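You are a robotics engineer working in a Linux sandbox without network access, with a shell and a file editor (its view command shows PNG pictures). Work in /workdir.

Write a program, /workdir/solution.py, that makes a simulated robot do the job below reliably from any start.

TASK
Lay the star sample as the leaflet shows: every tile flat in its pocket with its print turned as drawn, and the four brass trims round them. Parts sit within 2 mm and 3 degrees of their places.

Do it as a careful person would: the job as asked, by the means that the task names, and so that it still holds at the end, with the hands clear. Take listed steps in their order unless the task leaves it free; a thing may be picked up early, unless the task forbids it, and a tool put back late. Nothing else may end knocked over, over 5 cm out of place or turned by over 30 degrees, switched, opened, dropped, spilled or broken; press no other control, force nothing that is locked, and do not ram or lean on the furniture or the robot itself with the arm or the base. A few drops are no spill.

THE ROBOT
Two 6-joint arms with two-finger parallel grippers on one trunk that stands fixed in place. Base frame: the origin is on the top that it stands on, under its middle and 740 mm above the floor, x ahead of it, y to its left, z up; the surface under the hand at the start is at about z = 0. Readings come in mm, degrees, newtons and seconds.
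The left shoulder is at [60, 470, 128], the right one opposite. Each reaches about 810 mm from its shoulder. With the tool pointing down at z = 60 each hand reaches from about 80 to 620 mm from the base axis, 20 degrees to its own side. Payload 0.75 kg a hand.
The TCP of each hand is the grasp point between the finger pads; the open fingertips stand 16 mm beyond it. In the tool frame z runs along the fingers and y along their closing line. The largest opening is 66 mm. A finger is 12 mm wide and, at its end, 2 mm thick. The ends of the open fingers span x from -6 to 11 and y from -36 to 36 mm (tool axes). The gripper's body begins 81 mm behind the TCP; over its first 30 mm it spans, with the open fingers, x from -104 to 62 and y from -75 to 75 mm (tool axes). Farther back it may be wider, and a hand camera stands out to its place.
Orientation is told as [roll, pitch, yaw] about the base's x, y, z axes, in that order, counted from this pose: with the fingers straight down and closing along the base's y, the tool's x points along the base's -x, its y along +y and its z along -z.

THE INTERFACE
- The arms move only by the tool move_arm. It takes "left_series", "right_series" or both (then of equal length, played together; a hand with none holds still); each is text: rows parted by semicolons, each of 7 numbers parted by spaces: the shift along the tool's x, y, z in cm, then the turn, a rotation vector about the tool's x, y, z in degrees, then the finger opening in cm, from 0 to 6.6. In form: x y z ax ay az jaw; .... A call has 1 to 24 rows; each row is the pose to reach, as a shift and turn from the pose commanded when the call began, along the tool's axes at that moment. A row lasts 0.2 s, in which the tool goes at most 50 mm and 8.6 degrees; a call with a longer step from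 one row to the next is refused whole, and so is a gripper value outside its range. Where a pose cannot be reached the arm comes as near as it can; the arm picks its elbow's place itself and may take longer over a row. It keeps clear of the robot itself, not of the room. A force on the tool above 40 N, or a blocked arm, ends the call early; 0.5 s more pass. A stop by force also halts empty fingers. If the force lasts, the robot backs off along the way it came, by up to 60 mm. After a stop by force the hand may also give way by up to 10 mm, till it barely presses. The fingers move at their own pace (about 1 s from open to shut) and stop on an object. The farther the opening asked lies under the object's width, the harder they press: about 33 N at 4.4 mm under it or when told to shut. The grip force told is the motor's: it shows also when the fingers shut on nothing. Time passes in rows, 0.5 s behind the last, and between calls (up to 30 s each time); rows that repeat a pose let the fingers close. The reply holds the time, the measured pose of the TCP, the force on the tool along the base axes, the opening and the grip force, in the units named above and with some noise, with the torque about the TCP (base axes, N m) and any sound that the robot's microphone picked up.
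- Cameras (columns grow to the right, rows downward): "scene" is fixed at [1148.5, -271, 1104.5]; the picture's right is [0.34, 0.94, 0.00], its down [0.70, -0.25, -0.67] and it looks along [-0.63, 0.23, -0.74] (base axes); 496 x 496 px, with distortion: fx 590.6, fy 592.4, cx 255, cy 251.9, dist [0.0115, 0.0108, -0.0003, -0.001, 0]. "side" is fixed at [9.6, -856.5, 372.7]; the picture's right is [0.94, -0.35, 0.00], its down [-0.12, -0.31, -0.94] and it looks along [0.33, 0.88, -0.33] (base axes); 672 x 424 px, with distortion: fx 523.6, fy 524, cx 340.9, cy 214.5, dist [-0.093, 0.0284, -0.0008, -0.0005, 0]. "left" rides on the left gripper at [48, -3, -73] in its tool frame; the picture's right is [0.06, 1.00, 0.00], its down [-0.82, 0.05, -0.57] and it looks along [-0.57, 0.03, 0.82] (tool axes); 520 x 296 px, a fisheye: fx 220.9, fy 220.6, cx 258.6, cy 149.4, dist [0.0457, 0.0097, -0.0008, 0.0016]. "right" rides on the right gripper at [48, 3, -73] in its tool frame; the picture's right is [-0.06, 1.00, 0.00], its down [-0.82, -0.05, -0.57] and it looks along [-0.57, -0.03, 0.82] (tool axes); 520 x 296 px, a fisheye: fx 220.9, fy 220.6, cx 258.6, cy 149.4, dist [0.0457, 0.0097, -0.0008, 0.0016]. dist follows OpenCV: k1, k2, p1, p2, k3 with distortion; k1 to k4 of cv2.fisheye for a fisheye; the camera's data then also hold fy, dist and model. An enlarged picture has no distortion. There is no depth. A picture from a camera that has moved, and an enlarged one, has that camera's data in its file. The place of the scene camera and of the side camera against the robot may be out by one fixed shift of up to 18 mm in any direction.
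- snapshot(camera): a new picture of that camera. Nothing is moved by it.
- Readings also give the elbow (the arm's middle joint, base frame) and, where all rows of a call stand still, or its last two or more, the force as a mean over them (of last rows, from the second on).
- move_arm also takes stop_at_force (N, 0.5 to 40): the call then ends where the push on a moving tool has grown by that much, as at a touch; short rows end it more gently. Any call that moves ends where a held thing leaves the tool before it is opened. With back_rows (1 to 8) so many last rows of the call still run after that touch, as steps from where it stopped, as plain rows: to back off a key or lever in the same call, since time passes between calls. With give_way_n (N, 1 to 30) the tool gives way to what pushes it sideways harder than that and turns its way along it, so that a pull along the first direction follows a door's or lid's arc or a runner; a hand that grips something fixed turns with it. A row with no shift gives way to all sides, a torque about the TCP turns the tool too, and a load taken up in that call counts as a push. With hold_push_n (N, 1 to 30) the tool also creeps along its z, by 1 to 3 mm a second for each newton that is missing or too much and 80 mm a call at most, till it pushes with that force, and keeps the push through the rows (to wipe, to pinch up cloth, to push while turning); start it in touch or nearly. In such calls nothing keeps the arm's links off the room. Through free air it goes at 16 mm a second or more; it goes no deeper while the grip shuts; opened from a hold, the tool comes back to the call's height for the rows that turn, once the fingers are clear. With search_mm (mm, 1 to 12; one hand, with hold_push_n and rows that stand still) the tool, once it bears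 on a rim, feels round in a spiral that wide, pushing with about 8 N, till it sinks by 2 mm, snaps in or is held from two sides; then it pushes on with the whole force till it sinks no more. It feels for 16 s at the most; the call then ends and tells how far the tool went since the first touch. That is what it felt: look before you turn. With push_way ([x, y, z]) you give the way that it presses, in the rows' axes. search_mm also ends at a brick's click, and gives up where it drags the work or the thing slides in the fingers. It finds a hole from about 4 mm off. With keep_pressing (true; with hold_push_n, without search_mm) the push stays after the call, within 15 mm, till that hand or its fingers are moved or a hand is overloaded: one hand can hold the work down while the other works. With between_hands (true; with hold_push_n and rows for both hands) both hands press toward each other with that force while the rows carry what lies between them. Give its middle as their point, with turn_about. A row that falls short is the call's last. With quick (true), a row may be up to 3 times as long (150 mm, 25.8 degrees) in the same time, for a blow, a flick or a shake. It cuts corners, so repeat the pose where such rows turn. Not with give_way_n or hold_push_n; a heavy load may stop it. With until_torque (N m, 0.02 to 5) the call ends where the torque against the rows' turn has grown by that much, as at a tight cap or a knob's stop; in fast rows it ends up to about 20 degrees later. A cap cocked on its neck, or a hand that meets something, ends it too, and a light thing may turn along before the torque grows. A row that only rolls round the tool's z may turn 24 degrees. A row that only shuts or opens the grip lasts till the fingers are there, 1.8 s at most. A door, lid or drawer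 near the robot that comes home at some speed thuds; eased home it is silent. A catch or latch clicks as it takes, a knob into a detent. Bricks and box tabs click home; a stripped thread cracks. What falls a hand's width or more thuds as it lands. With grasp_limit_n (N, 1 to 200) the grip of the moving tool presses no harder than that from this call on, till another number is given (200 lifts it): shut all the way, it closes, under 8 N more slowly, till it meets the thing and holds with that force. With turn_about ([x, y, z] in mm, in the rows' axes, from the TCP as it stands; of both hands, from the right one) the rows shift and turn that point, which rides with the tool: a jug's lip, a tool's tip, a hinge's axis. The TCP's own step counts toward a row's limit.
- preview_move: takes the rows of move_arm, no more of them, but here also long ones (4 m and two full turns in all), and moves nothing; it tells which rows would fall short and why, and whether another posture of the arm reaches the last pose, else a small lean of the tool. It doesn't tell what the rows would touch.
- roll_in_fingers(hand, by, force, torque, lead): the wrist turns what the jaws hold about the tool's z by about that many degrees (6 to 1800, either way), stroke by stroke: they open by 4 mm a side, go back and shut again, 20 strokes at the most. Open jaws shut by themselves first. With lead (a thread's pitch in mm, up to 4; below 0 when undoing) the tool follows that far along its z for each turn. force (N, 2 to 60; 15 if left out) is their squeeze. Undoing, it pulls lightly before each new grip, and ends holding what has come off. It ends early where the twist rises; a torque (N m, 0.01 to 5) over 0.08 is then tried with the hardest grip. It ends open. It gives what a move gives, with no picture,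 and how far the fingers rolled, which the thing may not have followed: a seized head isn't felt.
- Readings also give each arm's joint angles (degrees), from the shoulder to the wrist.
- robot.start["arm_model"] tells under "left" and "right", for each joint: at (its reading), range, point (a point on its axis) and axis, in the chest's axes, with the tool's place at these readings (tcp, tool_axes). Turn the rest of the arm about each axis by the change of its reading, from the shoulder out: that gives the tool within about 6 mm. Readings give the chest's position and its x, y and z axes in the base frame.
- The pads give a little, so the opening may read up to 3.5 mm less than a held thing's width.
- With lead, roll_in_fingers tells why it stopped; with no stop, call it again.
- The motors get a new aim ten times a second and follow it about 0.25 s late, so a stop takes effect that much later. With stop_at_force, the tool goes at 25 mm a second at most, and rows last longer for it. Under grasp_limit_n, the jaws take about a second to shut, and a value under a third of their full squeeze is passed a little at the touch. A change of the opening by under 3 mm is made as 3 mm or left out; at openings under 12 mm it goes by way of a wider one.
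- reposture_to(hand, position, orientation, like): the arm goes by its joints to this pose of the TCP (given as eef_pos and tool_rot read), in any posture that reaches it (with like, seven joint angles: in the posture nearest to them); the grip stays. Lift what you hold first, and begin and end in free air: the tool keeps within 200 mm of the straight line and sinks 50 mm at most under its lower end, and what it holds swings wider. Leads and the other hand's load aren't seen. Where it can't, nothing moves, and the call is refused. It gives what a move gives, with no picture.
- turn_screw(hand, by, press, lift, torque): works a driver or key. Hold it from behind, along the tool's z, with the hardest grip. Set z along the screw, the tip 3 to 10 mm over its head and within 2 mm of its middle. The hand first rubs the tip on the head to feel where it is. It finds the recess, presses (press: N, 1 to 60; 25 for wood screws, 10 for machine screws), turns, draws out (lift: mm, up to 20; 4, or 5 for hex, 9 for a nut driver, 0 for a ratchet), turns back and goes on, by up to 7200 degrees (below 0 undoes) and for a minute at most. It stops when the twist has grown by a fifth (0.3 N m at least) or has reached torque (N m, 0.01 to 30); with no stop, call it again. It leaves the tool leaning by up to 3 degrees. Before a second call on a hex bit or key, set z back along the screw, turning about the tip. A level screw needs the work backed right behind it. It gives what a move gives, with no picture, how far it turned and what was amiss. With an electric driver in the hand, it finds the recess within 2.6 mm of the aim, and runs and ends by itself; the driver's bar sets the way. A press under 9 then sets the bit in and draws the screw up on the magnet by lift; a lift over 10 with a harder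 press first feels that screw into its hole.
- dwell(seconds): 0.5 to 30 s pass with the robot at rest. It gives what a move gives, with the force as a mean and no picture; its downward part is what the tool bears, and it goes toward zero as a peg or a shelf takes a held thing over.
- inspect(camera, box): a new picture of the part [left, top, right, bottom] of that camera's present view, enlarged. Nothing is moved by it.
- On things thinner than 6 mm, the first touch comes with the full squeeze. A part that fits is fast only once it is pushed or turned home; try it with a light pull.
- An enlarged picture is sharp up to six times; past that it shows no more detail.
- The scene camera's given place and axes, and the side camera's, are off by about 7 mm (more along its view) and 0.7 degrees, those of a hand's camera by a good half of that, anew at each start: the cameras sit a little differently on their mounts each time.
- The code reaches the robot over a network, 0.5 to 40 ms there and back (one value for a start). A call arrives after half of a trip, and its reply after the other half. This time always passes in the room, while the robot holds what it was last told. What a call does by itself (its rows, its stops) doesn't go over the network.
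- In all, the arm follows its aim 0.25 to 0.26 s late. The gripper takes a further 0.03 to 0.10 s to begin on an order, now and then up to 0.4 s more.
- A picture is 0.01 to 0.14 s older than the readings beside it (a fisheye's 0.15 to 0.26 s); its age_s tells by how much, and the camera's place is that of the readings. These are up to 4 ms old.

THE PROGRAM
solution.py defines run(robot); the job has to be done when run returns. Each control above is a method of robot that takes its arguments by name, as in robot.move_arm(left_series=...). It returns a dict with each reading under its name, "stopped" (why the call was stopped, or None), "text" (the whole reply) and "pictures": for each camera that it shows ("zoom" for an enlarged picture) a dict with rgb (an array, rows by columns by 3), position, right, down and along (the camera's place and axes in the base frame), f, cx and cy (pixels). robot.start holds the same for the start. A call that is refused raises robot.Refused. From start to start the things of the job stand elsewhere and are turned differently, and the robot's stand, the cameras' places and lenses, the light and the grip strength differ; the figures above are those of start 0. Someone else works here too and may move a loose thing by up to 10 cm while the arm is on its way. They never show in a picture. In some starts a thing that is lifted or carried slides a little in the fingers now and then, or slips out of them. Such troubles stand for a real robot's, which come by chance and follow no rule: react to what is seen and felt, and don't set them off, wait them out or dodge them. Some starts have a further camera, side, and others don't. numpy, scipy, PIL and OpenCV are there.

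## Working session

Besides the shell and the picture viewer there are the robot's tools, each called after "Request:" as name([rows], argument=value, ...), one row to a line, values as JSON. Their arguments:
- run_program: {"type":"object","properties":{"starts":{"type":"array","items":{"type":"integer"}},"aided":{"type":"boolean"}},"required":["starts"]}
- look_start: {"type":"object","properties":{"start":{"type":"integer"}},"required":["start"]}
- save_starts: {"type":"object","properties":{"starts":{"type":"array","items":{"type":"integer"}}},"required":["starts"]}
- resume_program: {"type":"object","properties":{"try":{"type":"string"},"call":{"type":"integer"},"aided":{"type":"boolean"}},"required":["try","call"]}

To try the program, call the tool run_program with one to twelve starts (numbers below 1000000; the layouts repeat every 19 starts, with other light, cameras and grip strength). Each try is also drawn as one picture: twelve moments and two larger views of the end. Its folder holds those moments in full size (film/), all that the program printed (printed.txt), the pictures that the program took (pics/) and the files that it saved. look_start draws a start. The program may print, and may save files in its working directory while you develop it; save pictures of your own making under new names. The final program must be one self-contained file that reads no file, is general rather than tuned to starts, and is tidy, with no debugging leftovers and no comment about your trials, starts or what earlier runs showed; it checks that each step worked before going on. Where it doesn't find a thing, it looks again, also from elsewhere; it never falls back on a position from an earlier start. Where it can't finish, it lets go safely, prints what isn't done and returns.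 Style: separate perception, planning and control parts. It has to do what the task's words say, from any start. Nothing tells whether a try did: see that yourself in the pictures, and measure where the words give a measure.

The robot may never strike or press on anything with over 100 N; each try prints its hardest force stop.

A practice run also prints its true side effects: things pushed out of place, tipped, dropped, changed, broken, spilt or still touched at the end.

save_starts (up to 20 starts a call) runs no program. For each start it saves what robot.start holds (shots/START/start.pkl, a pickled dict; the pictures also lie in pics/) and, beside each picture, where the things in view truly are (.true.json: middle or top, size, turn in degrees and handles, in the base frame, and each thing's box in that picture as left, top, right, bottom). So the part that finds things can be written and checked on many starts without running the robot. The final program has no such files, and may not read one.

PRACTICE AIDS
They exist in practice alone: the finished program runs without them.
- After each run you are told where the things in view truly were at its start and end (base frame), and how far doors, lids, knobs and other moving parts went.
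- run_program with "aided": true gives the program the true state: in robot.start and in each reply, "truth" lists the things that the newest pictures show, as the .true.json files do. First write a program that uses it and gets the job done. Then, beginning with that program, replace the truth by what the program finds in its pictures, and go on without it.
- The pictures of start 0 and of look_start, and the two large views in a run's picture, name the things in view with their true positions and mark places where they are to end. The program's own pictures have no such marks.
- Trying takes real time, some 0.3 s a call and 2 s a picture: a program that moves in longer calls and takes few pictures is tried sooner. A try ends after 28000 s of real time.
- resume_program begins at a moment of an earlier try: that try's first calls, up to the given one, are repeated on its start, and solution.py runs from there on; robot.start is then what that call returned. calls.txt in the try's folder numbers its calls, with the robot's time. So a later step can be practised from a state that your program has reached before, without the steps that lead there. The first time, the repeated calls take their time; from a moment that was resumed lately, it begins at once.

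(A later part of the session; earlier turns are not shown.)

View /workdir/view/a.png

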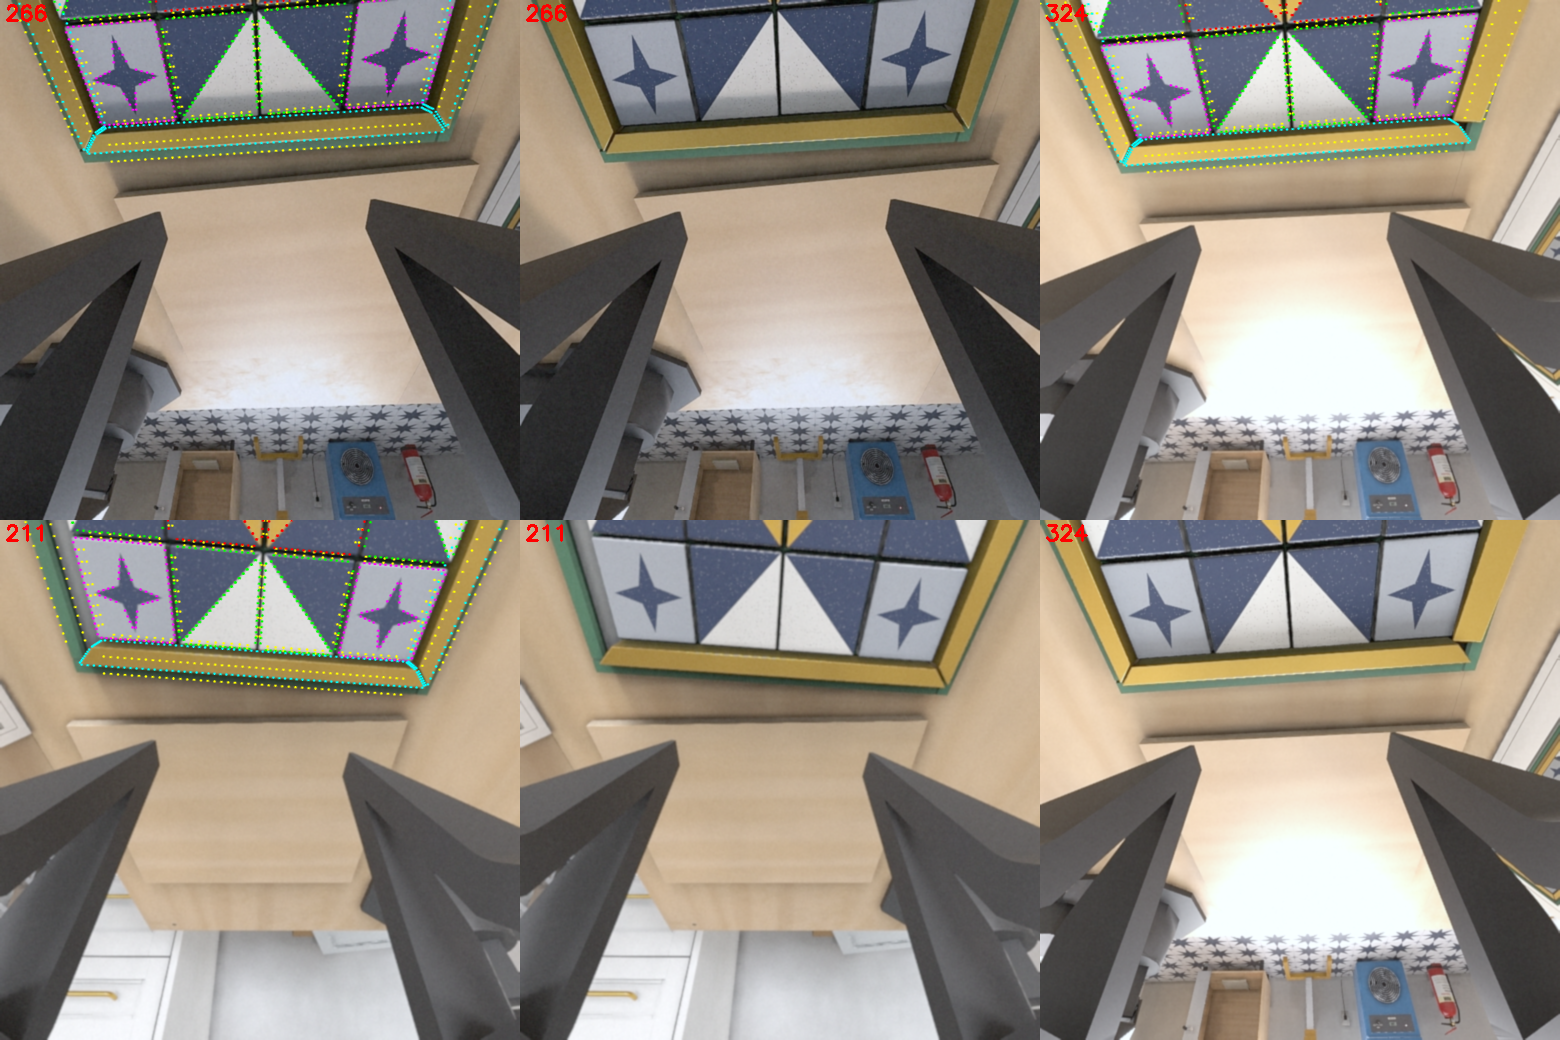

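```bash
cd /workdir; wc -l src/*.py; cat src/a_common.py src/b_shapes.py src/c_fit.py
```

```text
  114 src/a_common.py
  193 src/b_shapes.py
  233 src/c_fit.py
  223 src/d_find.py
  108 src/e_kin.py
  234 src/f_plan.py
  177 src/g_arm.py
  261 src/h_bench.py
  238 src/i_hands.py
  174 src/j_job.py
 1955 total
"""Lay the star sample: sixteen tiles into the setting grid, then the four brass trims round them.

The arms are soft and their readings are degrees off, so every grasp and every setting-down is steered
by the hand's own camera: edge models of the grid, the parts and the fingers are fitted to each picture.
Lengths are in mm, angles in degrees; a pose is a 4 x 4 matrix, a twist a shift and a rotation vector.
"""
import copy
import itertools

import cv2
import numpy as np
from scipy.optimize import least_squares, linear_sum_assignment
from scipy.spatial.transform import Rotation

# ======================================================================================================
# Geometry
# ======================================================================================================

TOOL_DOWN, UP = np.diag([-1.0, 1.0, -1.0]), np.array([0.0, 0.0, 1.0])


def pose(position=(0, 0, 0), turn=(0, 0, 0)):
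    """The pose with this position and this rotation vector."""
    result = np.eye(4)
    result[:3, :3] = cv2.Rodrigues(np.radians(np.asarray(turn, float)))[0]
    result[:3, 3] = position
    return result


def frame(position, axes):
    """The pose with this position whose axes are the given columns."""
    result = np.eye(4)
    result[:3, :3] = Rotation.from_matrix(axes).as_matrix()
    result[:3, 3] = position
    return result


def tool_pose(position, yaw=0.0, lean=0.0):
    """A tool that points down, turned by yaw and leaning about its closing line."""
    return pose(position, (0, 0, yaw)) @ frame((0, 0, 0), TOOL_DOWN) @ pose(turn=(0, lean, 0))


def inverse(a):
    return np.linalg.inv(a)


def carry(a, points):
    return np.asarray(points, float) @ a[:3, :3].T + a[:3, 3]


def twist_between(a, b):
    """The twist, in the outer axes and about a's origin, that takes a to b."""
    turn = Rotation.from_matrix(b[:3, :3] @ a[:3, :3].T).as_rotvec()
    return np.r_[b[:3, 3] - a[:3, 3], np.degrees(turn)]


def twisted(a, twist):
    result = pose(turn=twist[3:]) @ a
    result[:3, 3] = a[:3, 3] + twist[:3]
    return result


def raised(a, height):
    return pose((0, 0, height)) @ a


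def backed(tool, distance):
    """The tool drawn back from what it grips, at right angles to its closing line."""
    return pose(heading(tool)[:, 2] * distance) @ tool


def yaw_of(a):
    return np.degrees(np.arctan2(a[1, 0], a[0, 0]))


def bearing(a):
    """Which way a's y axis points, seen from above."""
    return np.degrees(np.arctan2(a[1, 1], a[0, 1]))


def heading(a):
    """The axes whose y is a's y and whose z points up as far as it can."""
    x = unit(np.cross(a[:3, 1], UP))
    return np.transpose([x, a[:3, 1], np.cross(x, a[:3, 1])])


def aligned(a, direction):
    """The pose a, turned by the least angle that lays one of its axes along the direction."""
    along = direction @ a[:3, :3]
    axis = a[:3, np.abs(along).argmax()] * np.sign(along[np.abs(along).argmax()])
    turn = np.cross(axis, direction)
    return twisted(a, np.r_[0, 0, 0, unit(turn) * np.degrees(np.arcsin(np.linalg.norm(turn)))])


def spread_of(shift, turn, axes=np.eye(3)):
    """The covariance of a pose with these standard deviations along and about the given axes."""
    both = np.kron(np.eye(2), axes)
    return both @ np.diag(np.r_[np.broadcast_to(shift, 3), np.broadcast_to(turn, 3)] ** 2.0) @ both.T


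def tilt_of(a):
    """The angle between the vertical and the nearest of a's axes."""
    return np.degrees(np.arccos(min(np.abs(a[2, :3]).max(), 1)))


def wrapped(angle, period=360.0):
    return (angle + period / 2) % period - period / 2


def unit(vectors):
    vectors = np.asarray(vectors, float)
    return vectors / (np.linalg.norm(vectors, axis=-1, keepdims=True) + 1e-12)


# ======================================================================================================
# What the things look like
# ======================================================================================================

TILE_SIDE, TILE_HEIGHT, TILE_FACE, TILE_CHAMFER = 50.0, 12.0, 24.9, 0.7
TRIM_LENGTH, TRIM_WIDTH, TRIM_HEIGHT, TRIM_RADIUS = 238.0, 12.0, 18.0, 113.5
STAR_TIP, STAR_WAIST, BOARD_TOP = 20.45, 4.67, 12.0
PITCH, FLOOR, RIB_TOP, RIM_TOP, RIM_INNER, RIM_OUTER = 53.0, 14.0, 17.9, 20.0, 120.0, 130.0
FINGERTIP, FULL_OPENING = np.array([2.7, 0.0, 16.0]), 66.0


class Shape:
    """Sample points on a thing's edges, the spots that tell its faces' colours, and its corners.

    An edge shows where exactly one of its two faces is turned to the camera; an edge with a single
    face shows whenever that face does. Its paint says what lies on its inner side. A shiny face that is
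    seen at a sine under grazing only mirrors what lies round it, and counts as hidden.
    """

    def __init__(self, corners=(), grazing=0.0):
        self.corners, self.grazing = np.array(corners, float).reshape(-1, 3), grazing
        self.point, self.along, self.inward, self.first, self.second = (np.zeros((0, 3)) for _ in range(5))
        self.paint, self.edge = np.zeros(0, "U8"), np.zeros(0, int)
        self.spots = {}

    @property
    def square(self):
        """Which points lie on edges that run along an axis."""
        return np.abs(self.along).max(1) > 0.99

    def add_edge(self, start, end, inside, paint, first, second=(0, 0, 0), step=3.0, margin=2.0):
        start, end = np.array(start, float), np.array(end, float)
        length, along = np.linalg.norm(end - start), unit(end - start)
        count = max(2, int((length - 2 * margin) / step) + 1)
        points = start + np.linspace(margin, length - margin, count)[:, None] * along
        inward = inside - start - along * np.dot(inside - start, along)
        self.point = np.vstack([self.point, points])
        for name, value in (("along", along), ("inward", unit(inward)), ("first", first), ("second", second)):
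            setattr(self, name, np.vstack([getattr(self, name), np.tile(value, (count, 1))]))
        self.paint = np.append(self.paint, [paint] * count)
        self.edge = np.append(self.edge, [len(self.edge)] * count)

    def add_top(self, outline, paint, **spacing):
        """The edges round a level, convex patch of one colour."""
        outline = np.array(outline, float)
        for start, end in zip(outline, np.roll(outline, -1, 0)):
            self.add_edge(start, end, outline.mean(0), paint, (0, 0, 1), **spacing)
        self.spots[paint] = np.vstack([outline.mean(0) + k * (outline - outline.mean(0)) for k in (0.15, 0.3, 0.45)])

    def add_bar(self, start, end, paint, **spacing):
        """The long edges of a convex bar, given by the outlines of its two ends."""
        start, end = np.array(start, float), np.array(end, float)
        middle = (start.mean(0) + end.mean(0)) / 2
        normals = unit(np.cross(np.roll(start, -1, 0) - start, end - start))
        normals *= np.sign(((start - middle) * normals).sum(1))[:, None]
        for k in range(len(start)):
            self.add_edge(start[k], end[k], middle, paint, normals[k - 1], normals[k], **spacing)


def tile_shape(kind):
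    """A tile about the middle of its underside; the light half has its right angle at (+x, +y).

    The print runs down over a small chamfer, so its outline lies a little under the top.
    """
    a, b, h, low = TILE_SIDE / 2, TILE_FACE, TILE_HEIGHT, TILE_HEIGHT - TILE_CHAMFER
    shape = Shape(list(itertools.product((-a, a), (-a, a), (0, h))))
    if kind == "corner":
        shape.add_top([(b, b, low), (-b, b, low), (-b, -b, low), (b, -b, low)], "light")
        for x, y in itertools.product((-1, 1), (-1, 1)):
            for tip in ((x * STAR_TIP, 0, h), (0, y * STAR_TIP, h)):
                shape.add_edge((x * STAR_WAIST, y * STAR_WAIST, h), tip, h * UP, "navy", UP, step=2.5, margin=3.5)
        for paint, sizes in (("light", (13, 16, 19)), ("navy", (1, 2))):
            shape.spots[paint] = np.array([(x * r, y * r, h) for x in (-1, 1) for y in (-1, 1) for r in sizes])
    else:
        shape.add_top([(b, b, low), (-b, b, low), (b, -b, low)], "light", margin=4.0)
        shape.add_top([(-b, -b, low), (b, -b, low), (-b, b, low)], "navy", margin=4.0)
        shape.point[np.abs(shape.point[:, :2].sum(1)) < 0.1, 2] = h
    return shape


def trim_shape():
    """A trim about the middle of its underside: it runs along x and has its long side at +y.

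    Its chamfers show now as brass and now as a gleam, so its edges are taken to run along their middles.
    """
    def end_outline(inset):
        a, w, low, high = TRIM_LENGTH / 2 - inset, TRIM_WIDTH / 2 - inset, inset, TRIM_HEIGHT - inset
        return np.array([(a, w, low), (a, w, high), (a - 2 * w, -w, high), (a - 2 * w, -w, low)])
    shape, end = Shape(np.vstack([end_outline(0), end_outline(0) * (-1, 1, 1)]), grazing=0.2), end_outline(0.25)
    shape.add_bar(end, end * (-1, 1, 1), "brass", step=4.0)
    for sign in (1, -1):
        outline, mitre = end * (sign, 1, 1), unit((sign, -1, 0))
        inside = np.array([sign * (TRIM_LENGTH / 2 - 1.5 * TRIM_WIDTH), 0, TRIM_HEIGHT / 2])
        for k, beside in enumerate([(0, 1, 0), (0, 0, 1), (0, -1, 0), (0, 0, -1)]):
            shape.add_edge(outline[k], outline[(k + 1) % 4], inside, "brass", mitre, beside, step=2.0)
    return shape


def grid_shape():
    """The setting grid about the middle of its underside: green ribs between the pockets and a green rim."""
    shape = Shape()
    rib = [(-1.0, FLOOR), (0.0, RIB_TOP), (1.0, FLOOR)]
    rim = [(RIM_INNER, FLOOR), (RIM_INNER, 18.0), (RIM_INNER + 2, RIM_TOP), (RIM_OUTER, RIM_TOP), (RIM_OUTER, FLOOR)]
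    for order in ([0, 1, 2], [1, 0, 2]):
        for line, cell in itertools.product(range(-2, 3), range(-2, 2)):
            ends = [np.array([(line * PITCH + u, v * PITCH, z) for u, z in rib])[:, order] for v in (cell, cell + 1)]
            shape.add_bar(*ends, "rib", step=5.0, margin=7.0)
        for sign in (1, -1):
            ends = [np.array([(sign * u, v, z) for u, z in rim])[:, order] for v in (-112, 112)]
            shape.add_bar(*ends, "rim", step=5.0)
    return shape


def finger_points(opening, sign, points):
    """Points on one finger, given from the middle of its inner end, in the tool's axes."""
    return FINGERTIP + (np.array(points, float) + (0, opening / 2, 0)) * (1, sign, 1)


def finger_shape(opening):
    """The outline of both fingers' ends as the hand's camera sees them."""
    shape = Shape()
    for sign in (1, -1):
        near, far, far_up, back, back_up, inside = finger_points(
            opening, sign, [(5, 0, 0), (-5, 0, 0), (-19, 3.8, -40), (5, 1.6, 0), (13.1, 19.2, -40), (0, 5, -20)])
        shape.add_edge(near, far, inside, "dark", (0, 0, -1), step=0.7, margin=1.5)
        shape.add_edge(far, far_up, inside, "dark", (0, 0, -1), step=2.0, margin=3.0)
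        shape.add_edge(back, back_up, inside, "dark", (0, 0, -1), step=2.0)
    return shape


def finger_corners(opening):
    """The corners of convex solids round each finger and round its carriage."""
    finger = [(5, 0, 0), (-5, 0, 0), (5, 2, 0), (-5, 2, 0), (-32, 7, -76), (-32, 30, -76), (18, 7, -62), (18, 30, -62)]
    carriage = [(x, y, z) for x, z in ((-32, -76), (18, -56)) for y in (22, 75)]
    return [finger_points(opening, sign, solid) for sign in (1, -1) for solid in (finger, carriage)]


SHAPES = {"centre": tile_shape("centre"), "point": tile_shape("point"), "corner": tile_shape("corner"),
          "trim": trim_shape(), "grid": grid_shape()}


class Thing:
    """A thing of some kind, where it is believed to be, and the covariance (spread) of that pose.

    A rough trim has only been seen as a yellow bar: which way round it lies is not known yet.
    """

    def __init__(self, kind, place, shape=None, rough=False):
        self.kind, self.pose, self.shape, self.rough = kind, place, shape or SHAPES[kind], rough
        self.spread = spread_of(6.0, 6.0)

    def carried(self, a):
        """A copy of this thing, moved by a."""
        other, both = copy.copy(self), np.kron(np.eye(2), a[:3, :3])
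        other.pose, other.spread = a @ self.pose, both @ self.spread @ both.T
        return other

    def learn(self, place, spread):
        """Merge in a measured pose; returns whether it agreed with the belief, which else gives way."""
        gap = twist_between(self.pose, place)
        agrees = gap @ np.linalg.solve(self.spread + spread, gap) < 30
        if not agrees:
            self.spread = self.spread + spread_of(3.0, 3.0)
        gain = self.spread @ np.linalg.inv(self.spread + spread)
        self.pose, self.spread = twisted(self.pose, gain @ gap), self.spread - gain @ self.spread
        return agrees

    @property
    def position(self):
        return self.pose[:3, 3]

    @property
    def corners(self):
        return carry(self.pose, self.shape.corners)

    @property
    def middle(self):
        return carry(self.pose, (self.shape.corners.min(0) + self.shape.corners.max(0)) / 2)

    @property
    def top(self):
        return self.corners[:, 2].max()

    @property
    def bottom(self):
        return self.corners[:, 2].min()

    def distance(self, points):
        """How far the nearest of the points is from the box round this thing."""
        local, corners = carry(inverse(self.pose), points), self.shape.corners
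        return np.linalg.norm(local - np.clip(local, corners.min(0), corners.max(0)), axis=1).min()


# ======================================================================================================
# Perception: fitting edge models to a picture
# ======================================================================================================

BURNT_OUT = 640.0


class View:
    """One picture of a hand's camera, with where the tool is believed to have been."""

    def __init__(self, picture, mount, tool, opening, white=(1.0, 1.0, 1.0)):
        self.rgb = cv2.GaussianBlur(picture["rgb"].astype(np.float32), (0, 0), 0.7) / np.float32(white)
        self.focus, self.middle = picture["f"], np.array([picture["cx"], picture["cy"]], float)
        self.size = np.array(self.rgb.shape[1::-1])
        self.mount, self.tool, self.opening = mount, tool, opening
        self.riders, self.landmarks = finger_corners(opening), {}

    @property
    def camera(self):
        return self.tool @ self.mount

    def in_camera(self, points):
        camera = self.camera
        return (points - camera[:3, 3]) @ camera[:3, :3]

    def project(self, points):
        local = self.in_camera(points)
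        return local[..., :2] / np.maximum(local[..., 2:], 1.0) * self.focus + self.middle

    def sample(self, pixels, image=None):
        pixels = pixels.astype(np.float32)
        return cv2.remap(self.rgb if image is None else image, pixels[..., 0], pixels[..., 1], cv2.INTER_LINEAR,
                         borderMode=cv2.BORDER_REPLICATE)

    def cover(self, things, margin=4):
        """Per pixel, the height of the highest thing that shows there; what rides on the tool is above all."""
        cover = np.zeros(self.rgb.shape[:2], np.float32)
        solids = [(corners[:, 2].max(), corners) for corners in (thing.corners for thing in things) if len(corners)]
        solids += [(1e4, carry(self.tool, corners)) for corners in self.riders]
        for height, corners in sorted(solids, key=lambda solid: solid[0]):
            corners = self.before_camera(corners)
            if len(corners) > 2:
                outline = cv2.convexHull(self.project(corners).round().astype(np.int32))
                cv2.fillConvexPoly(cover, outline, float(height))
        return cv2.dilate(cover, np.ones((2 * margin + 1,) * 2, np.uint8))

    def before_camera(self, corners, nearest=8.0):
        """The corners of that part of a convex solid which lies before the camera."""
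        depth = self.in_camera(corners)[:, 2] - nearest
        cuts = [corners[i] + (corners[j] - corners[i]) * depth[i] / (depth[i] - depth[j])
                for i in np.flatnonzero(depth > 0) for j in np.flatnonzero(depth <= 0)]
        return np.vstack([corners[depth > 0], *cuts])

    def shows(self, points, cover, height):
        """Which of the points are in the picture and not behind anything higher than height."""
        pixels = self.project(points)
        inside = (self.in_camera(points)[..., 2] > 15) & ((pixels > 4) & (pixels < self.size - 5)).all(-1)
        column, row = np.moveaxis(np.clip(pixels, 0, self.size - 1).astype(int), -1, 0)
        return inside & (cover[row, column] <= height)

    def colours(self, points, cover, height):
        """The colours of those points that show."""
        points = points[self.shows(points, cover, height)]
        return self.sample(self.project(points)[None])[0] if len(points) else np.zeros((0, 3))


def greenness(colours):
    return colours[..., 1] - colours[..., 0]


def yellowness(colours):
    return np.log((colours[..., 1] + 6) / (colours[..., 2] + 6))


def without_glare(colours):
    """Very bright colours, less the white that glare has added."""
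    return np.maximum(colours - np.maximum(colours[..., 1:2] - 170, 0), 0)


def colour_change(difference):
    """The size of a difference of colours, where a change of brightness alone, as by shading, counts little."""
    return np.linalg.norm(difference - 0.7 * difference.mean(-1, keepdims=True), axis=-1)


def edge_signals(colours, paint, face_colour):
    """Along each search line: a signal that rises into the paint, and how well each spot matches it."""
    level = colours.mean((1, 2))[:, None] + 12
    if paint in ("rib", "rim"):
        signal = 2 * greenness(colours) / level
        return signal, np.clip((2 * colours[..., 1] - 2 * colours[..., ::2].max(2)) / level / 0.2, 0.05, 1)
    if paint == "dark":
        signal = -(colours.mean(2) + 2 * np.ptp(colours, axis=2)) / level
        return signal, np.ones_like(signal)
    if paint == "brass":
        signal = yellowness(without_glare(colours))
        return signal, np.clip((signal - 0.45) / 0.3, 0.05, 1)
    signal = -1.6 * colour_change(np.log((colours + 8) / (face_colour + 8)))
    return signal, 1 / (1 + (signal / 0.25) ** 2)


class Edges:
    """Where the edges of one thing were found in a picture, searching reach pixels to either side.

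    The points of one edge err alike, so together they weigh only as much as two.
    """

    def __init__(self, view, thing, cover, reach, paints=None):
        shape, turn = thing.shape, thing.pose[:3, :3]
        height = thing.top + 2.5 if len(shape.corners) else 1.0
        use = self.to_expect(view, thing, cover, height, reach) & np.isin(shape.paint, paints or shape.paint)
        points, paint = carry(thing.pose, shape.point[use]), shape.paint[use]
        pixels = view.project(points)
        along = view.project(points + shape.along[use] @ turn.T) - pixels
        across, extent = unit(along)[:, ::-1] * (-1, 1), np.linalg.norm(along, axis=1)
        across *= np.sign(((view.project(points + shape.inward[use] @ turn.T) - pixels) * across).sum(1))[:, None]
        offset, strength = np.zeros(len(points)), np.zeros(len(points))
        for name in set(paint):
            rows = paint == name
            colour = face_colour(view, thing, name, cover, height) if name in shape.spots else 0.0
            if colour is not None:
                offset[rows], strength[rows] = self.search(view, pixels[rows], across[rows], name, colour, reach)
        found = strength > 0.03
        self.expected, self.extent = len(points), extent[found] * len(points) / max(extent.sum(), 1e-9)
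        self.index = np.flatnonzero(use)[found]
        self.weight = 2 / np.maximum(np.bincount(shape.edge[use], minlength=1)[shape.edge[self.index]], 4)
        self.across, self.pixels = across[found], (pixels + offset[:, None] * across)[found]
        self.thing, self.view = thing, view

    @staticmethod
    def to_expect(view, thing, cover, height, reach):
        """Which edge points should show.

        Brass has no edge against brass or under glare. A side in bright light is as white as the print, so a
        wide search would take its foot for its top.
        """
        shape, points = thing.shape, carry(thing.pose, thing.shape.point)
        sight = unit(view.camera[:3, 3] - points) @ thing.pose[:3, :3]
        use = ((shape.first * sight).sum(1) > shape.grazing) != ((shape.second * sight).sum(1) > shape.grazing)
        if thing.kind == "trim":
            inside = view.project(carry(thing.pose, shape.point + 3 * shape.inward))
            use, height = use & (view.sample(inside[None])[0].sum(1) < BURNT_OUT), np.maximum(points[:, 2] - 1, 0)
        if thing.kind in ("point", "corner") and reach > 5:
            use &= (shape.paint != "light") | ((shape.inward * sight).sum(1) > 0) | ~shape.square
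        return use & view.shows(points, cover, height)

    @staticmethod
    def search(view, pixels, across, paint, colour, reach):
        step = 0.5 if reach < 8 else 1.0
        span = np.arange(-reach - 3, reach + 3.01, step)
        lines = pixels[:, None] + span[:, None] * across[:, None]
        colours = np.mean([view.sample(lines + k * across[:, None, ::-1] * (-1, 1)) for k in (-3, -1, 1, 3)], 0)
        signal, match = edge_signals(colours, paint, colour)
        one = int(1 / step)
        rise = (np.roll(signal, -one, 1) - np.roll(signal, one, 1)) / 2
        score = np.minimum(rise, 0.1 + rise / 4) * np.roll(match, -2 * one, 1) / (1 + 0.5 * (span / reach) ** 2)
        score[:, np.abs(span) > reach] = -1
        rows, best = np.arange(len(pixels)), score.argmax(1)
        strength = score[rows, best]
        change = colour_change(np.roll(colours, -one, 1) - np.roll(colours, one, 1))
        for _ in range(one):
            best = best + np.argmax([change[rows, best + k] for k in (-1, 0, 1)], 0) - 1
        before, peak, after = (change[rows, best + k] for k in (-1, 0, 1))
        fraction = np.clip((before - after) / np.minimum(before - 2 * peak + after, -1e-9) / 2, -1, 1)
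        return span[best] + step * fraction, strength

    def errors(self):
        """The edges' distances from the model in pixels, and how these change as the points move."""
        view = self.view
        points = carry(self.thing.pose, self.thing.shape.point[self.index])
        local = view.in_camera(points)
        slope = np.c_[self.across, -(self.across * local[:, :2]).sum(1) / local[:, 2]] * view.focus / local[:, 2:]
        return ((view.project(points) - self.pixels) * self.across).sum(1), slope @ view.camera[:3, :3].T, points

    def in_place(self, tolerance=1.2):
        """The indices of the shape's points whose edges were found where the model has them."""
        return self.index[np.abs(self.errors()[0]) < tolerance]

    def count(self, tolerance=1.2):
        """How many edge points were found where the model has them; those that show small count less."""
        return self.extent[np.abs(self.errors()[0]) < tolerance].sum()

    def share(self, tolerance=1.2):
        return self.count(tolerance) / max(self.expected, 8)


def face_colour(view, thing, paint, cover, height):
    colours = view.colours(carry(thing.pose, thing.shape.spots[paint]), cover, height)
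    return np.median(colours, 0) if len(colours) else None


def narrowing(reach):
    """Search widths in pixels, from reach down to the finest."""
    return np.geomspace(max(reach, 3.0), 2.0, int(np.log(max(reach, 3.0) / 2) / 0.45) + 2)


def fit(view, things, reaches, tool=None, free=None, others=(), paints=None):
    """Move the view's tool and the free things till the things' edges match the picture.

    tool is the spread within which the tool may move (None: it is fixed), and free maps a thing to such
    a spread. others only hide things. Returns each thing's Edges, with the spread that is left to it.
    """
    free = free or {}
    priors = [(view.tool, spread_of(1e-3, 1e-3) if tool is None else tool), *((t.pose, free[t]) for t in free)]
    priors = [(expected, np.linalg.inv(spread)) for expected, spread in priors]
    slot = {thing: 6 * (k + 1) for k, thing in enumerate(free)}
    for reach in reaches:
        found, cover = {}, view.cover([*things, *others])
        for thing in things:
            rest = [each for each in (*things, *others) if each is not thing]
            found[thing] = Edges(view, thing, view.cover(rest, 2) if thing.kind == "trim" else cover, reach, paints)
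        for scale in np.array([0.6, 0.3, 0.15, 0.15]) * reach:
            size = 6 * len(priors)
            matrix, pull = np.zeros((size, size)), np.zeros(size)
            for k, (now, (expected, spring)) in enumerate(zip([view.tool, *(t.pose for t in free)], priors)):
                matrix[6 * k:6 * k + 6, 6 * k:6 * k + 6] = spring
                pull[6 * k:6 * k + 6] = spring @ twist_between(now, expected)
            for thing, edges in found.items():
                error, slope, points = edges.errors()
                rows = np.zeros((len(error), size))
                rows[:, :6] = -np.c_[slope, np.radians(np.cross(points - view.tool[:3, 3], slope))]
                if thing in slot:
                    rows[:, slot[thing]:slot[thing] + 6] = np.c_[slope, np.radians(np.cross(points - thing.position, slope))]
                weight = edges.weight / (1 + (error / max(scale, 0.5)) ** 2) ** 2 / max(scale, 1.0) ** 2
                matrix += rows.T @ (rows * weight[:, None])
                pull -= rows.T @ (weight * error)
            step = np.linalg.solve(matrix, pull)
            view.tool = twisted(view.tool, step[:6])
            for thing, k in slot.items():
                thing.pose = twisted(thing.pose, step[k:k + 6])
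                found[thing].spread = np.linalg.inv(matrix[k:k + 6, k:k + 6])
    return found
```

```bash
cd /workdir; cat src/d_find.py src/e_kin.py
```

```text
# ======================================================================================================
# Perception: finding things in a picture
# ======================================================================================================

class Plan:
    """A picture redrawn as the plan of one level: rows run along the base's x, columns along its y."""

    def __init__(self, view, level, middle, half, step, others=()):
        self.step = step
        ticks = np.arange(-half, half + step / 2, step)
        self.points = np.stack(np.meshgrid(middle[0] + ticks, middle[1] + ticks, [level], indexing="ij"), -1)[:, :, 0]
        self.rgb = view.sample(view.project(self.points))
        self.seen = view.shows(self.points, view.cover(others), level + 2.5)

    def stencil(self, half, yaw):
        """The coordinates, in axes turned by yaw, of the cells of a square patch."""
        ticks = np.arange(-int(half / self.step), int(half / self.step) + 1) * self.step
        x, y = np.meshgrid(ticks, ticks, indexing="ij")
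        c, s = np.cos(np.radians(yaw)), np.sin(np.radians(yaw))
        return c * x + s * y, c * y - s * x

    def summed(self, values, kernel):
        return cv2.filter2D((values * self.seen).astype(np.float32), -1, kernel.astype(np.float32),
                            borderType=cv2.BORDER_CONSTANT)

    def peaks(self, score, least, apart):
        """The cells where score is at least least and the highest within apart, the best first."""
        size = 2 * int(apart / self.step) + 1
        cells = np.argwhere((score >= least) & (score == cv2.dilate(score, np.ones((size, size), np.uint8))))
        return sorted(map(tuple, cells), key=lambda cell: -score[cell])


def grid_guess(view, middle=(300.0, 0.0)):
    """The rough pose of the grid's green rim in a picture from high above, or None."""
    plan = Plan(view, RIM_TOP, middle, 300.0, 3.0)
    green = (plan.rgb[..., 1] - plan.rgb[..., ::2].max(2)) / (plan.rgb.mean(2) + 12) > 0.1
    yaws, scores = np.arange(-44.0, 45.0, 2.0), []
    for yaw in yaws:
        x, y = plan.stencil(200.0, yaw)
        ring = np.exp(-0.5 * ((np.maximum(abs(x), abs(y)) - (RIM_INNER + RIM_OUTER) / 2) / 9.0) ** 2)
        scores.append(plan.summed(green, ring / ring.sum()))
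    turn, row, column = np.unravel_index(np.argmax(scores), np.shape(scores))
    if scores[turn][row, column] < 0.12:
        return None
    return pose((*plan.points[row, column, :2], 0.0), (0, 0, yaws[turn]))


def locate_grid(view, places, parts):
    """The pose of the grid, with these parts at these places in it, or None; the view's tool is fitted to it."""
    guess = grid_guess(view)
    if guess is None:
        return None
    believed, grid = view.tool, Thing("grid", guess)
    others = [Thing(part.kind, guess @ place) for part, place in zip(parts, places)]
    fit(view, [grid], (20, 14, 10, 6), tool=spread_of(30, 5), others=others, paints=["rim"])
    if fit(view, [grid], (5, 3, 2), tool=spread_of(30, 5), others=others)[grid].share() < 0.5:
        return None
    place = believed @ inverse(view.tool) @ guess
    place = pose((*place[:2, 3], 0), (0, 0, yaw_of(place)))
    view.tool = place @ inverse(guess) @ view.tool
    return place


def fit_fingers(views):
    """How the camera's mount has to be corrected for the fingers to show where they do, or None."""
    view = copy.copy(views[-1])
    view.tool, view.riders, view.rgb = np.eye(4), [], np.mean([each.rgb for each in views], 0)
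    found = []
    for depth in (0.0, -8.0, 8.0):
        fingers = Thing("fingers", pose(depth * view.mount[:3, 2]), finger_shape(view.opening))
        found.append(fit(view, [fingers], narrowing(35), free={fingers: spread_of(14.0, 0.85)})[fingers])
    best = max(found, key=Edges.share)
    return inverse(best.thing.pose) if best.share() > 0.75 else None


def colour_votes(rgb):
    """For navy, light (white or pale blue) and yellow: per cell, +1 where it has that colour and -1 where not."""
    blue, green = -yellowness(rgb), np.log((rgb[..., 1] + 6) / (rgb[..., 0] + 6))
    navy = np.clip((blue - 0.14) / 0.04, -1, 1)
    light = np.minimum(-navy, np.clip(np.minimum(blue + 0.1, 0.16 - green) / 0.03, -1, 1))
    return navy, light, np.clip((-0.45 - blue) / 0.1, -1, 1)


def tile_guesses(plan):
    """Rough tiles, wherever the plan shows a tile's print."""
    navy, light, yellow = colour_votes(plan.rgb)
    labels, scores = [], []
    for yaw in np.arange(0.0, 360.0, 7.5):
        x, y = plan.stencil(36.0, yaw)
        face = np.maximum(abs(x), abs(y)) < 23.5
        bright, dark = face & (x + y > 2), face & (x + y < -2)
        dark_score = plan.summed(navy, dark / dark.sum())
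        for kind, votes in (("point", light), ("centre", yellow)):
            bright_score = plan.summed(votes, bright / bright.sum())
            labels.append((kind, yaw))
            scores.append(np.minimum(bright_score, dark_score) / 2 + (bright_score + dark_score) / 4)
        if yaw < 90:
            reach = np.maximum(abs(x), abs(y)) + 2.6 * np.minimum(abs(x), abs(y))
            star, ground = reach < 16, face & (reach > 25)
            star_score, ground_score = plan.summed(navy, star / star.sum()), plan.summed(light, ground / ground.sum())
            labels.append(("corner", yaw))
            scores.append(np.minimum(star_score + 0.2, ground_score) / 2 + (star_score + ground_score) / 4)
    best, guesses = np.argmax(scores, 0), []
    for cell in plan.peaks(np.max(scores, 0), 0.55, 24.0):
        kind, yaw = labels[best[cell]]
        tile = Thing(kind, pose(plan.points[cell] - (0, 0, TILE_HEIGHT), (0, 0, yaw)))
        if all(np.linalg.norm(tile.position - other.position) > 35 for other in guesses):
            guesses.append(tile)
    return guesses


def refine_loose(view, thing, others, reaches, shift, turn):
    """Fit a thing that lies about where it is believed to; returns its Edges. A trim's roll does not show."""
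    spread = spread_of(shift, (0.3 if thing.kind == "trim" else turn, turn, turn), thing.pose[:3, :3])
    return fit(view, [thing], reaches, free={thing: spread}, others=others)[thing]


def pixels_per_mm(view, point):
    return view.focus / max(view.in_camera(np.asarray(point, float))[2], 40.0)


def shows_print(view, tile):
    """Whether the two colours of a tile's print differ as they should, as far as they show."""
    if tile.kind == "trim":
        return True
    cover = view.cover([])
    light, navy = (face_colour(view, tile, paint, cover, 1.0) for paint in ("light", "navy"))
    if light is None or navy is None:
        return True
    contrast = yellowness(light) - yellowness(navy)
    return contrast > 0.6 if tile.kind == "centre" else 0 < contrast < 0.9


def is_same(a, b):
    """Whether two sightings can be of one tile that has not moved."""
    turn = wrapped(yaw_of(a.pose) - yaw_of(b.pose), 90.0 if a.kind == "corner" else 360.0)
    return a.kind == b.kind and np.linalg.norm((a.position - b.position)[:2]) < 22 and abs(turn) < 15


def find_tiles(view, middle, half, laid=()):
    """The tiles that a picture shows round middle, apart from the laid ones."""
    tiles = []
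    for tile in tile_guesses(Plan(view, FLOOR + TILE_HEIGHT, middle, half, 2.0)):
        if not any(is_same(tile, part) for part in laid):
            scale = pixels_per_mm(view, tile.position)
            edges = refine_loose(view, tile, [], [max(2.5, scale * reach) for reach in (5, 4, 2.5, 1.5, 1)], 12.0, 6.0)
            found = edges.in_place()
            sides = np.bincount(tile.shape.edge[found[tile.shape.square[found]]])
            if edges.share() > 0.6 and (sides > 6).sum() >= 3:
                tiles.append(tile)
    return tiles


def misfit(view, part, place, others):
    """How far a part's upper corners show from those of its place, along and across it; inf if it does not show."""
    reaches = narrowing(4 * pixels_per_mm(view, part.position))
    edges = refine_loose(view, part, others, reaches, 3.0, 4.0)
    if edges.share(1.6) < 0.6 or not (shows_ends(edges, others) if part.kind == "trim" else shows_print(view, part)):
        return np.full(2, np.inf)
    upper, camera = part.shape.corners[part.shape.corners[:, 2] > 0], carry(inverse(place), view.camera[:3, 3])
    rays = carry(inverse(place) @ part.pose, upper) - camera
    return np.abs(camera + rays * (upper - camera)[:, 2:] / rays[:, 2:] - upper).max(0)[:2]


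def bar_guesses(view, middle, half, known=()):
    """The rough poses of the long yellow bars that a picture shows round middle, apart from the known things."""
    plan = Plan(view, BOARD_TOP + TRIM_HEIGHT / 2, middle, half, 3.0)
    votes, guesses = colour_votes(plan.rgb)[2], []
    votes[~view.shows(plan.points, view.cover(known, margin=2), 1.0)] = 0
    yaws = np.arange(-90.0, 90.0, 1.5)
    bars = [(abs(x) < TRIM_LENGTH / 2) * np.exp(-0.5 * (y / 3.0) ** 2)
            for x, y in (plan.stencil(TRIM_LENGTH / 2, yaw) for yaw in yaws)]
    while len(guesses) < 4:
        scores = np.array([plan.summed(votes, bar / bar.sum()) for bar in bars])
        turn, row, column = np.unravel_index(scores.argmax(), scores.shape)
        if scores[turn, row, column] < 0.35:
            break
        guesses.append(pose(plan.points[row, column], (0, 0, yaws[turn])))
        local = np.abs(carry(inverse(guesses[-1]), plan.points))
        votes[(local[..., 0] < TRIM_LENGTH / 2 + 20) & (local[..., 1] < 17) & (votes > 0)] = -0.2
    return guesses


def outline_score(view, trim, others):
    """How much brass a trim's outline takes in beside the other trims, less all else that it takes in; in pixels."""
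    inside = (view.cover([trim], margin=0) > 0) & (view.cover(others, margin=1) == 0)
    return colour_votes(view.rgb[inside])[2].sum()


def shows_ends(edges, others):
    """Whether each end of a trim was found in place, or else meets another trim."""
    trim, found = edges.thing, edges.in_place()
    ends = trim.shape.point[found[np.abs(trim.shape.along[found, 0]) < 0.9], 0]
    mitres = {sign: carry(trim.pose, [(sign * TRIM_RADIUS, 0, TRIM_HEIGHT / 2)]) for sign in (1, -1)}
    return all((sign * ends > 0).sum() > 2 or any(other.distance(mitre) < 3 for other in others)
               for sign, mitre in mitres.items())


def identify_trim(view, guess, others=(), on_grid=False):
    """The trim that best explains a yellow bar, or None.

    It stands either way round or lies on its side, at any level. On the grid it is most likely to be down in
    a channel, where it may lean with one edge on a rib.
    """
    camera, fits = view.camera[:3, 3], []
    reaches = [max(2.5, pixels_per_mm(view, guess[:3, 3]) * reach) for reach in (10, 7, 4, 2.5, 1.5, 1)]
    levels = (35.0,) if on_grid else (8.0, 21.0, 35.0)
    ways = [(flip, roll, level, False) for flip, roll in ((0, 0), (180, 0), (0, 90), (0, -90)) for level in levels]
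    ways += [(flip, roll, 23 + abs(roll) / 11, True) for flip in (0, 180) for roll in (0, -12, -24, 24) if on_grid]
    for flip, roll, level, is_down in ways:
        middle = camera + (guess[:3, 3] - camera) * (level - camera[2]) / (guess[2, 3] - camera[2])
        place = pose(middle, (0, 0, yaw_of(guess) + flip))
        trim = Thing("trim", place @ pose(turn=(roll, 0, 0)) @ pose((0, 0, -TRIM_HEIGHT / 2)))
        give = spread_of((12.0, 12.0, 0.5 if is_down else 12.0), (0.3, 0.2 if is_down else 3.0, 3.0), place[:3, :3])
        edges = fit(view, [trim], reaches, free={trim: give}, others=others)[trim]
        merit = 3 + edges.share() + 0.15 * shows_ends(edges, others) + 0.25 * is_down
        fits.append((outline_score(view, trim, others) * merit, edges))
    identify_trim.fits = fits
    edges = max(fits, key=lambda each: each[0])[1]
    edges.thing.spread = edges.spread
    return edges.thing if edges.share(1.6) > 0.55 and shows_ends(edges, others) else None


# ======================================================================================================
# Planning: the arms' kinematics
# ======================================================================================================

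class Chain:
    """Where an arm's six joints put its tool, and back."""

    JOINTS = [0, 1, 3, 4, 5, 6]

    def __init__(self, start, side):
        model, chest = start["arm_model"][side], np.array(start["chest position"], float)
        self.rest, self.range, axes, points = (np.array(model[key], float)[self.JOINTS]
                                               for key in ("at", "range", "axis", "point"))
        self.axes, self.points = unit(axes), points + chest
        self.tool = frame(model["tcp"] + chest, np.array(model["tool_axes"]).T)

    def forward(self, joints):
        """The tool's pose, and its twist for a degree of each joint."""
        link, axes, points = np.eye(4), [], []
        for axis, point, angle in zip(self.axes, self.points, joints - self.rest):
            axes.append(link[:3, :3] @ axis)
            points.append(carry(link, point))
            turn = pose(turn=axis * angle)
            turn[:3, 3] = point - turn[:3, :3] @ point
            link = link @ turn
        tool = link @ self.tool
        return tool, np.vstack([np.radians(np.cross(axes, tool[:3, 3] - np.array(points))).T, np.transpose(axes)])

    def place(self, joints):
        return self.forward(joints)[0]

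    def solve(self, target, joints):
        """The joint angles near these that reach target, or None."""
        joints = np.array(joints, float)
        for _ in range(40):
            tool, slope = self.forward(joints)
            miss = twist_between(tool, target)
            if np.abs(miss).max() < 1e-3:
                return joints
            step = np.linalg.solve(slope.T @ slope + 1e-4 * np.eye(6), slope.T @ miss)
            joints += step * min(1.0, 20 / np.abs(step).max())
        return None

    def reach(self, target, offsets):
        """The joint readings, with the elbow up and within their ranges, that reach target, or None."""
        joints = np.array([0.0, 20.0, 80.0, 0.0, 80.0, 0.0])
        now, aim = self.place(joints)[:2, 3] - self.points[0, :2], target[:2, 3] - self.points[0, :2]
        joints[0] = wrapped(np.degrees(np.arctan2(*aim[::-1]) - np.arctan2(*now[::-1]))) * np.sign(self.axes[0, 2])
        tool, slope = self.forward(joints)
        joints[5] = wrapped(yaw_of(target) - yaw_of(tool)) * np.sign(slope[5, 5])
        joints = self.solve(target, joints)
        if joints is None:
            return None
        joints = wrapped(joints - offsets)
        return joints if ((joints > self.range[:, 0]) & (joints < self.range[:, 1])).all() else None

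    def span(self, joints):
        """How far out from the shoulder the tool is."""
        return np.linalg.norm(self.place(joints)[:2, 3] - self.points[0, :2])

    def drawn_in(self, target, joints):
        """The joint angles near these that reach target, drawn toward the shoulder as far as need be; or None."""
        inward = np.r_[unit(self.points[0, :2] - target[:2, 3]), 0]
        for distance in np.arange(0.0, 120.0, 4.0):
            found = self.solve(pose(distance * inward) @ target, joints)
            if found is not None and found[2] > 20 and np.abs(found - joints).max() < 90:
                return found
        return None

    def line(self, start, end, pace):
        """The joint angles, at most pace mm apart, along a straight way that begins and ends gently.

        The tool turns about the vertical and changes its lean evenly, so what it holds level stays level.
        """
        a, b = self.place(start), self.place(end)
        spin = self.forward((start + end) / 2)[1][5] @ (end - start)
        spin += wrapped(bearing(b) - bearing(a) - spin)
        shift, tip = b[:3, 3] - a[:3, 3], twist_between(a, pose(turn=-spin * UP) @ b)[3:]
        turn = max(abs(spin) + np.linalg.norm(tip), np.abs(end - start)[[0, 5]].sum())
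        count = int(max(np.linalg.norm(shift) / pace, turn / 7.0)) + 1
        speeds = np.r_[0.5, np.ones(count - 1), 0.4, 0.1] if count > 1 else np.ones(1)
        path = []
        for share in np.cumsum(speeds[:-1]) / speeds.sum():
            tool = twisted(twisted(a, share * np.r_[shift, tip]), np.r_[0, 0, 0, share * spin * UP])
            path.append(self.drawn_in(tool, start + share * (end - start)))
        return [*path, end]


def joint_offsets(sightings, grid):
    """The grid's pose and each arm's joint offsets that best explain the sightings.

    A sighting is an arm, its joint readings and its tool's pose against the grid as its camera saw it.
    """
    arms = list(dict.fromkeys(arm for arm, _, _ in sightings))

    def unpack(values):
        return pose((*values[:2], 0), (0, 0, values[2])), dict(zip(arms, values[3:].reshape(-1, 6)))

    def errors(values):
        place, offsets = unpack(values)
        misses = [twist_between(arm.chain.place(joints + offsets[arm]), place @ tool) / (1, 1, 1, 0.25, 0.25, 0.25)
                  for arm, joints, tool in sightings]
        return np.concatenate([*misses, values[3:] / 2.0])

    start = np.r_[grid[:2, 3], yaw_of(grid), np.zeros(6 * len(arms))]
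    return unpack(least_squares(errors, start, loss="soft_l1", f_scale=2.0).x)
```

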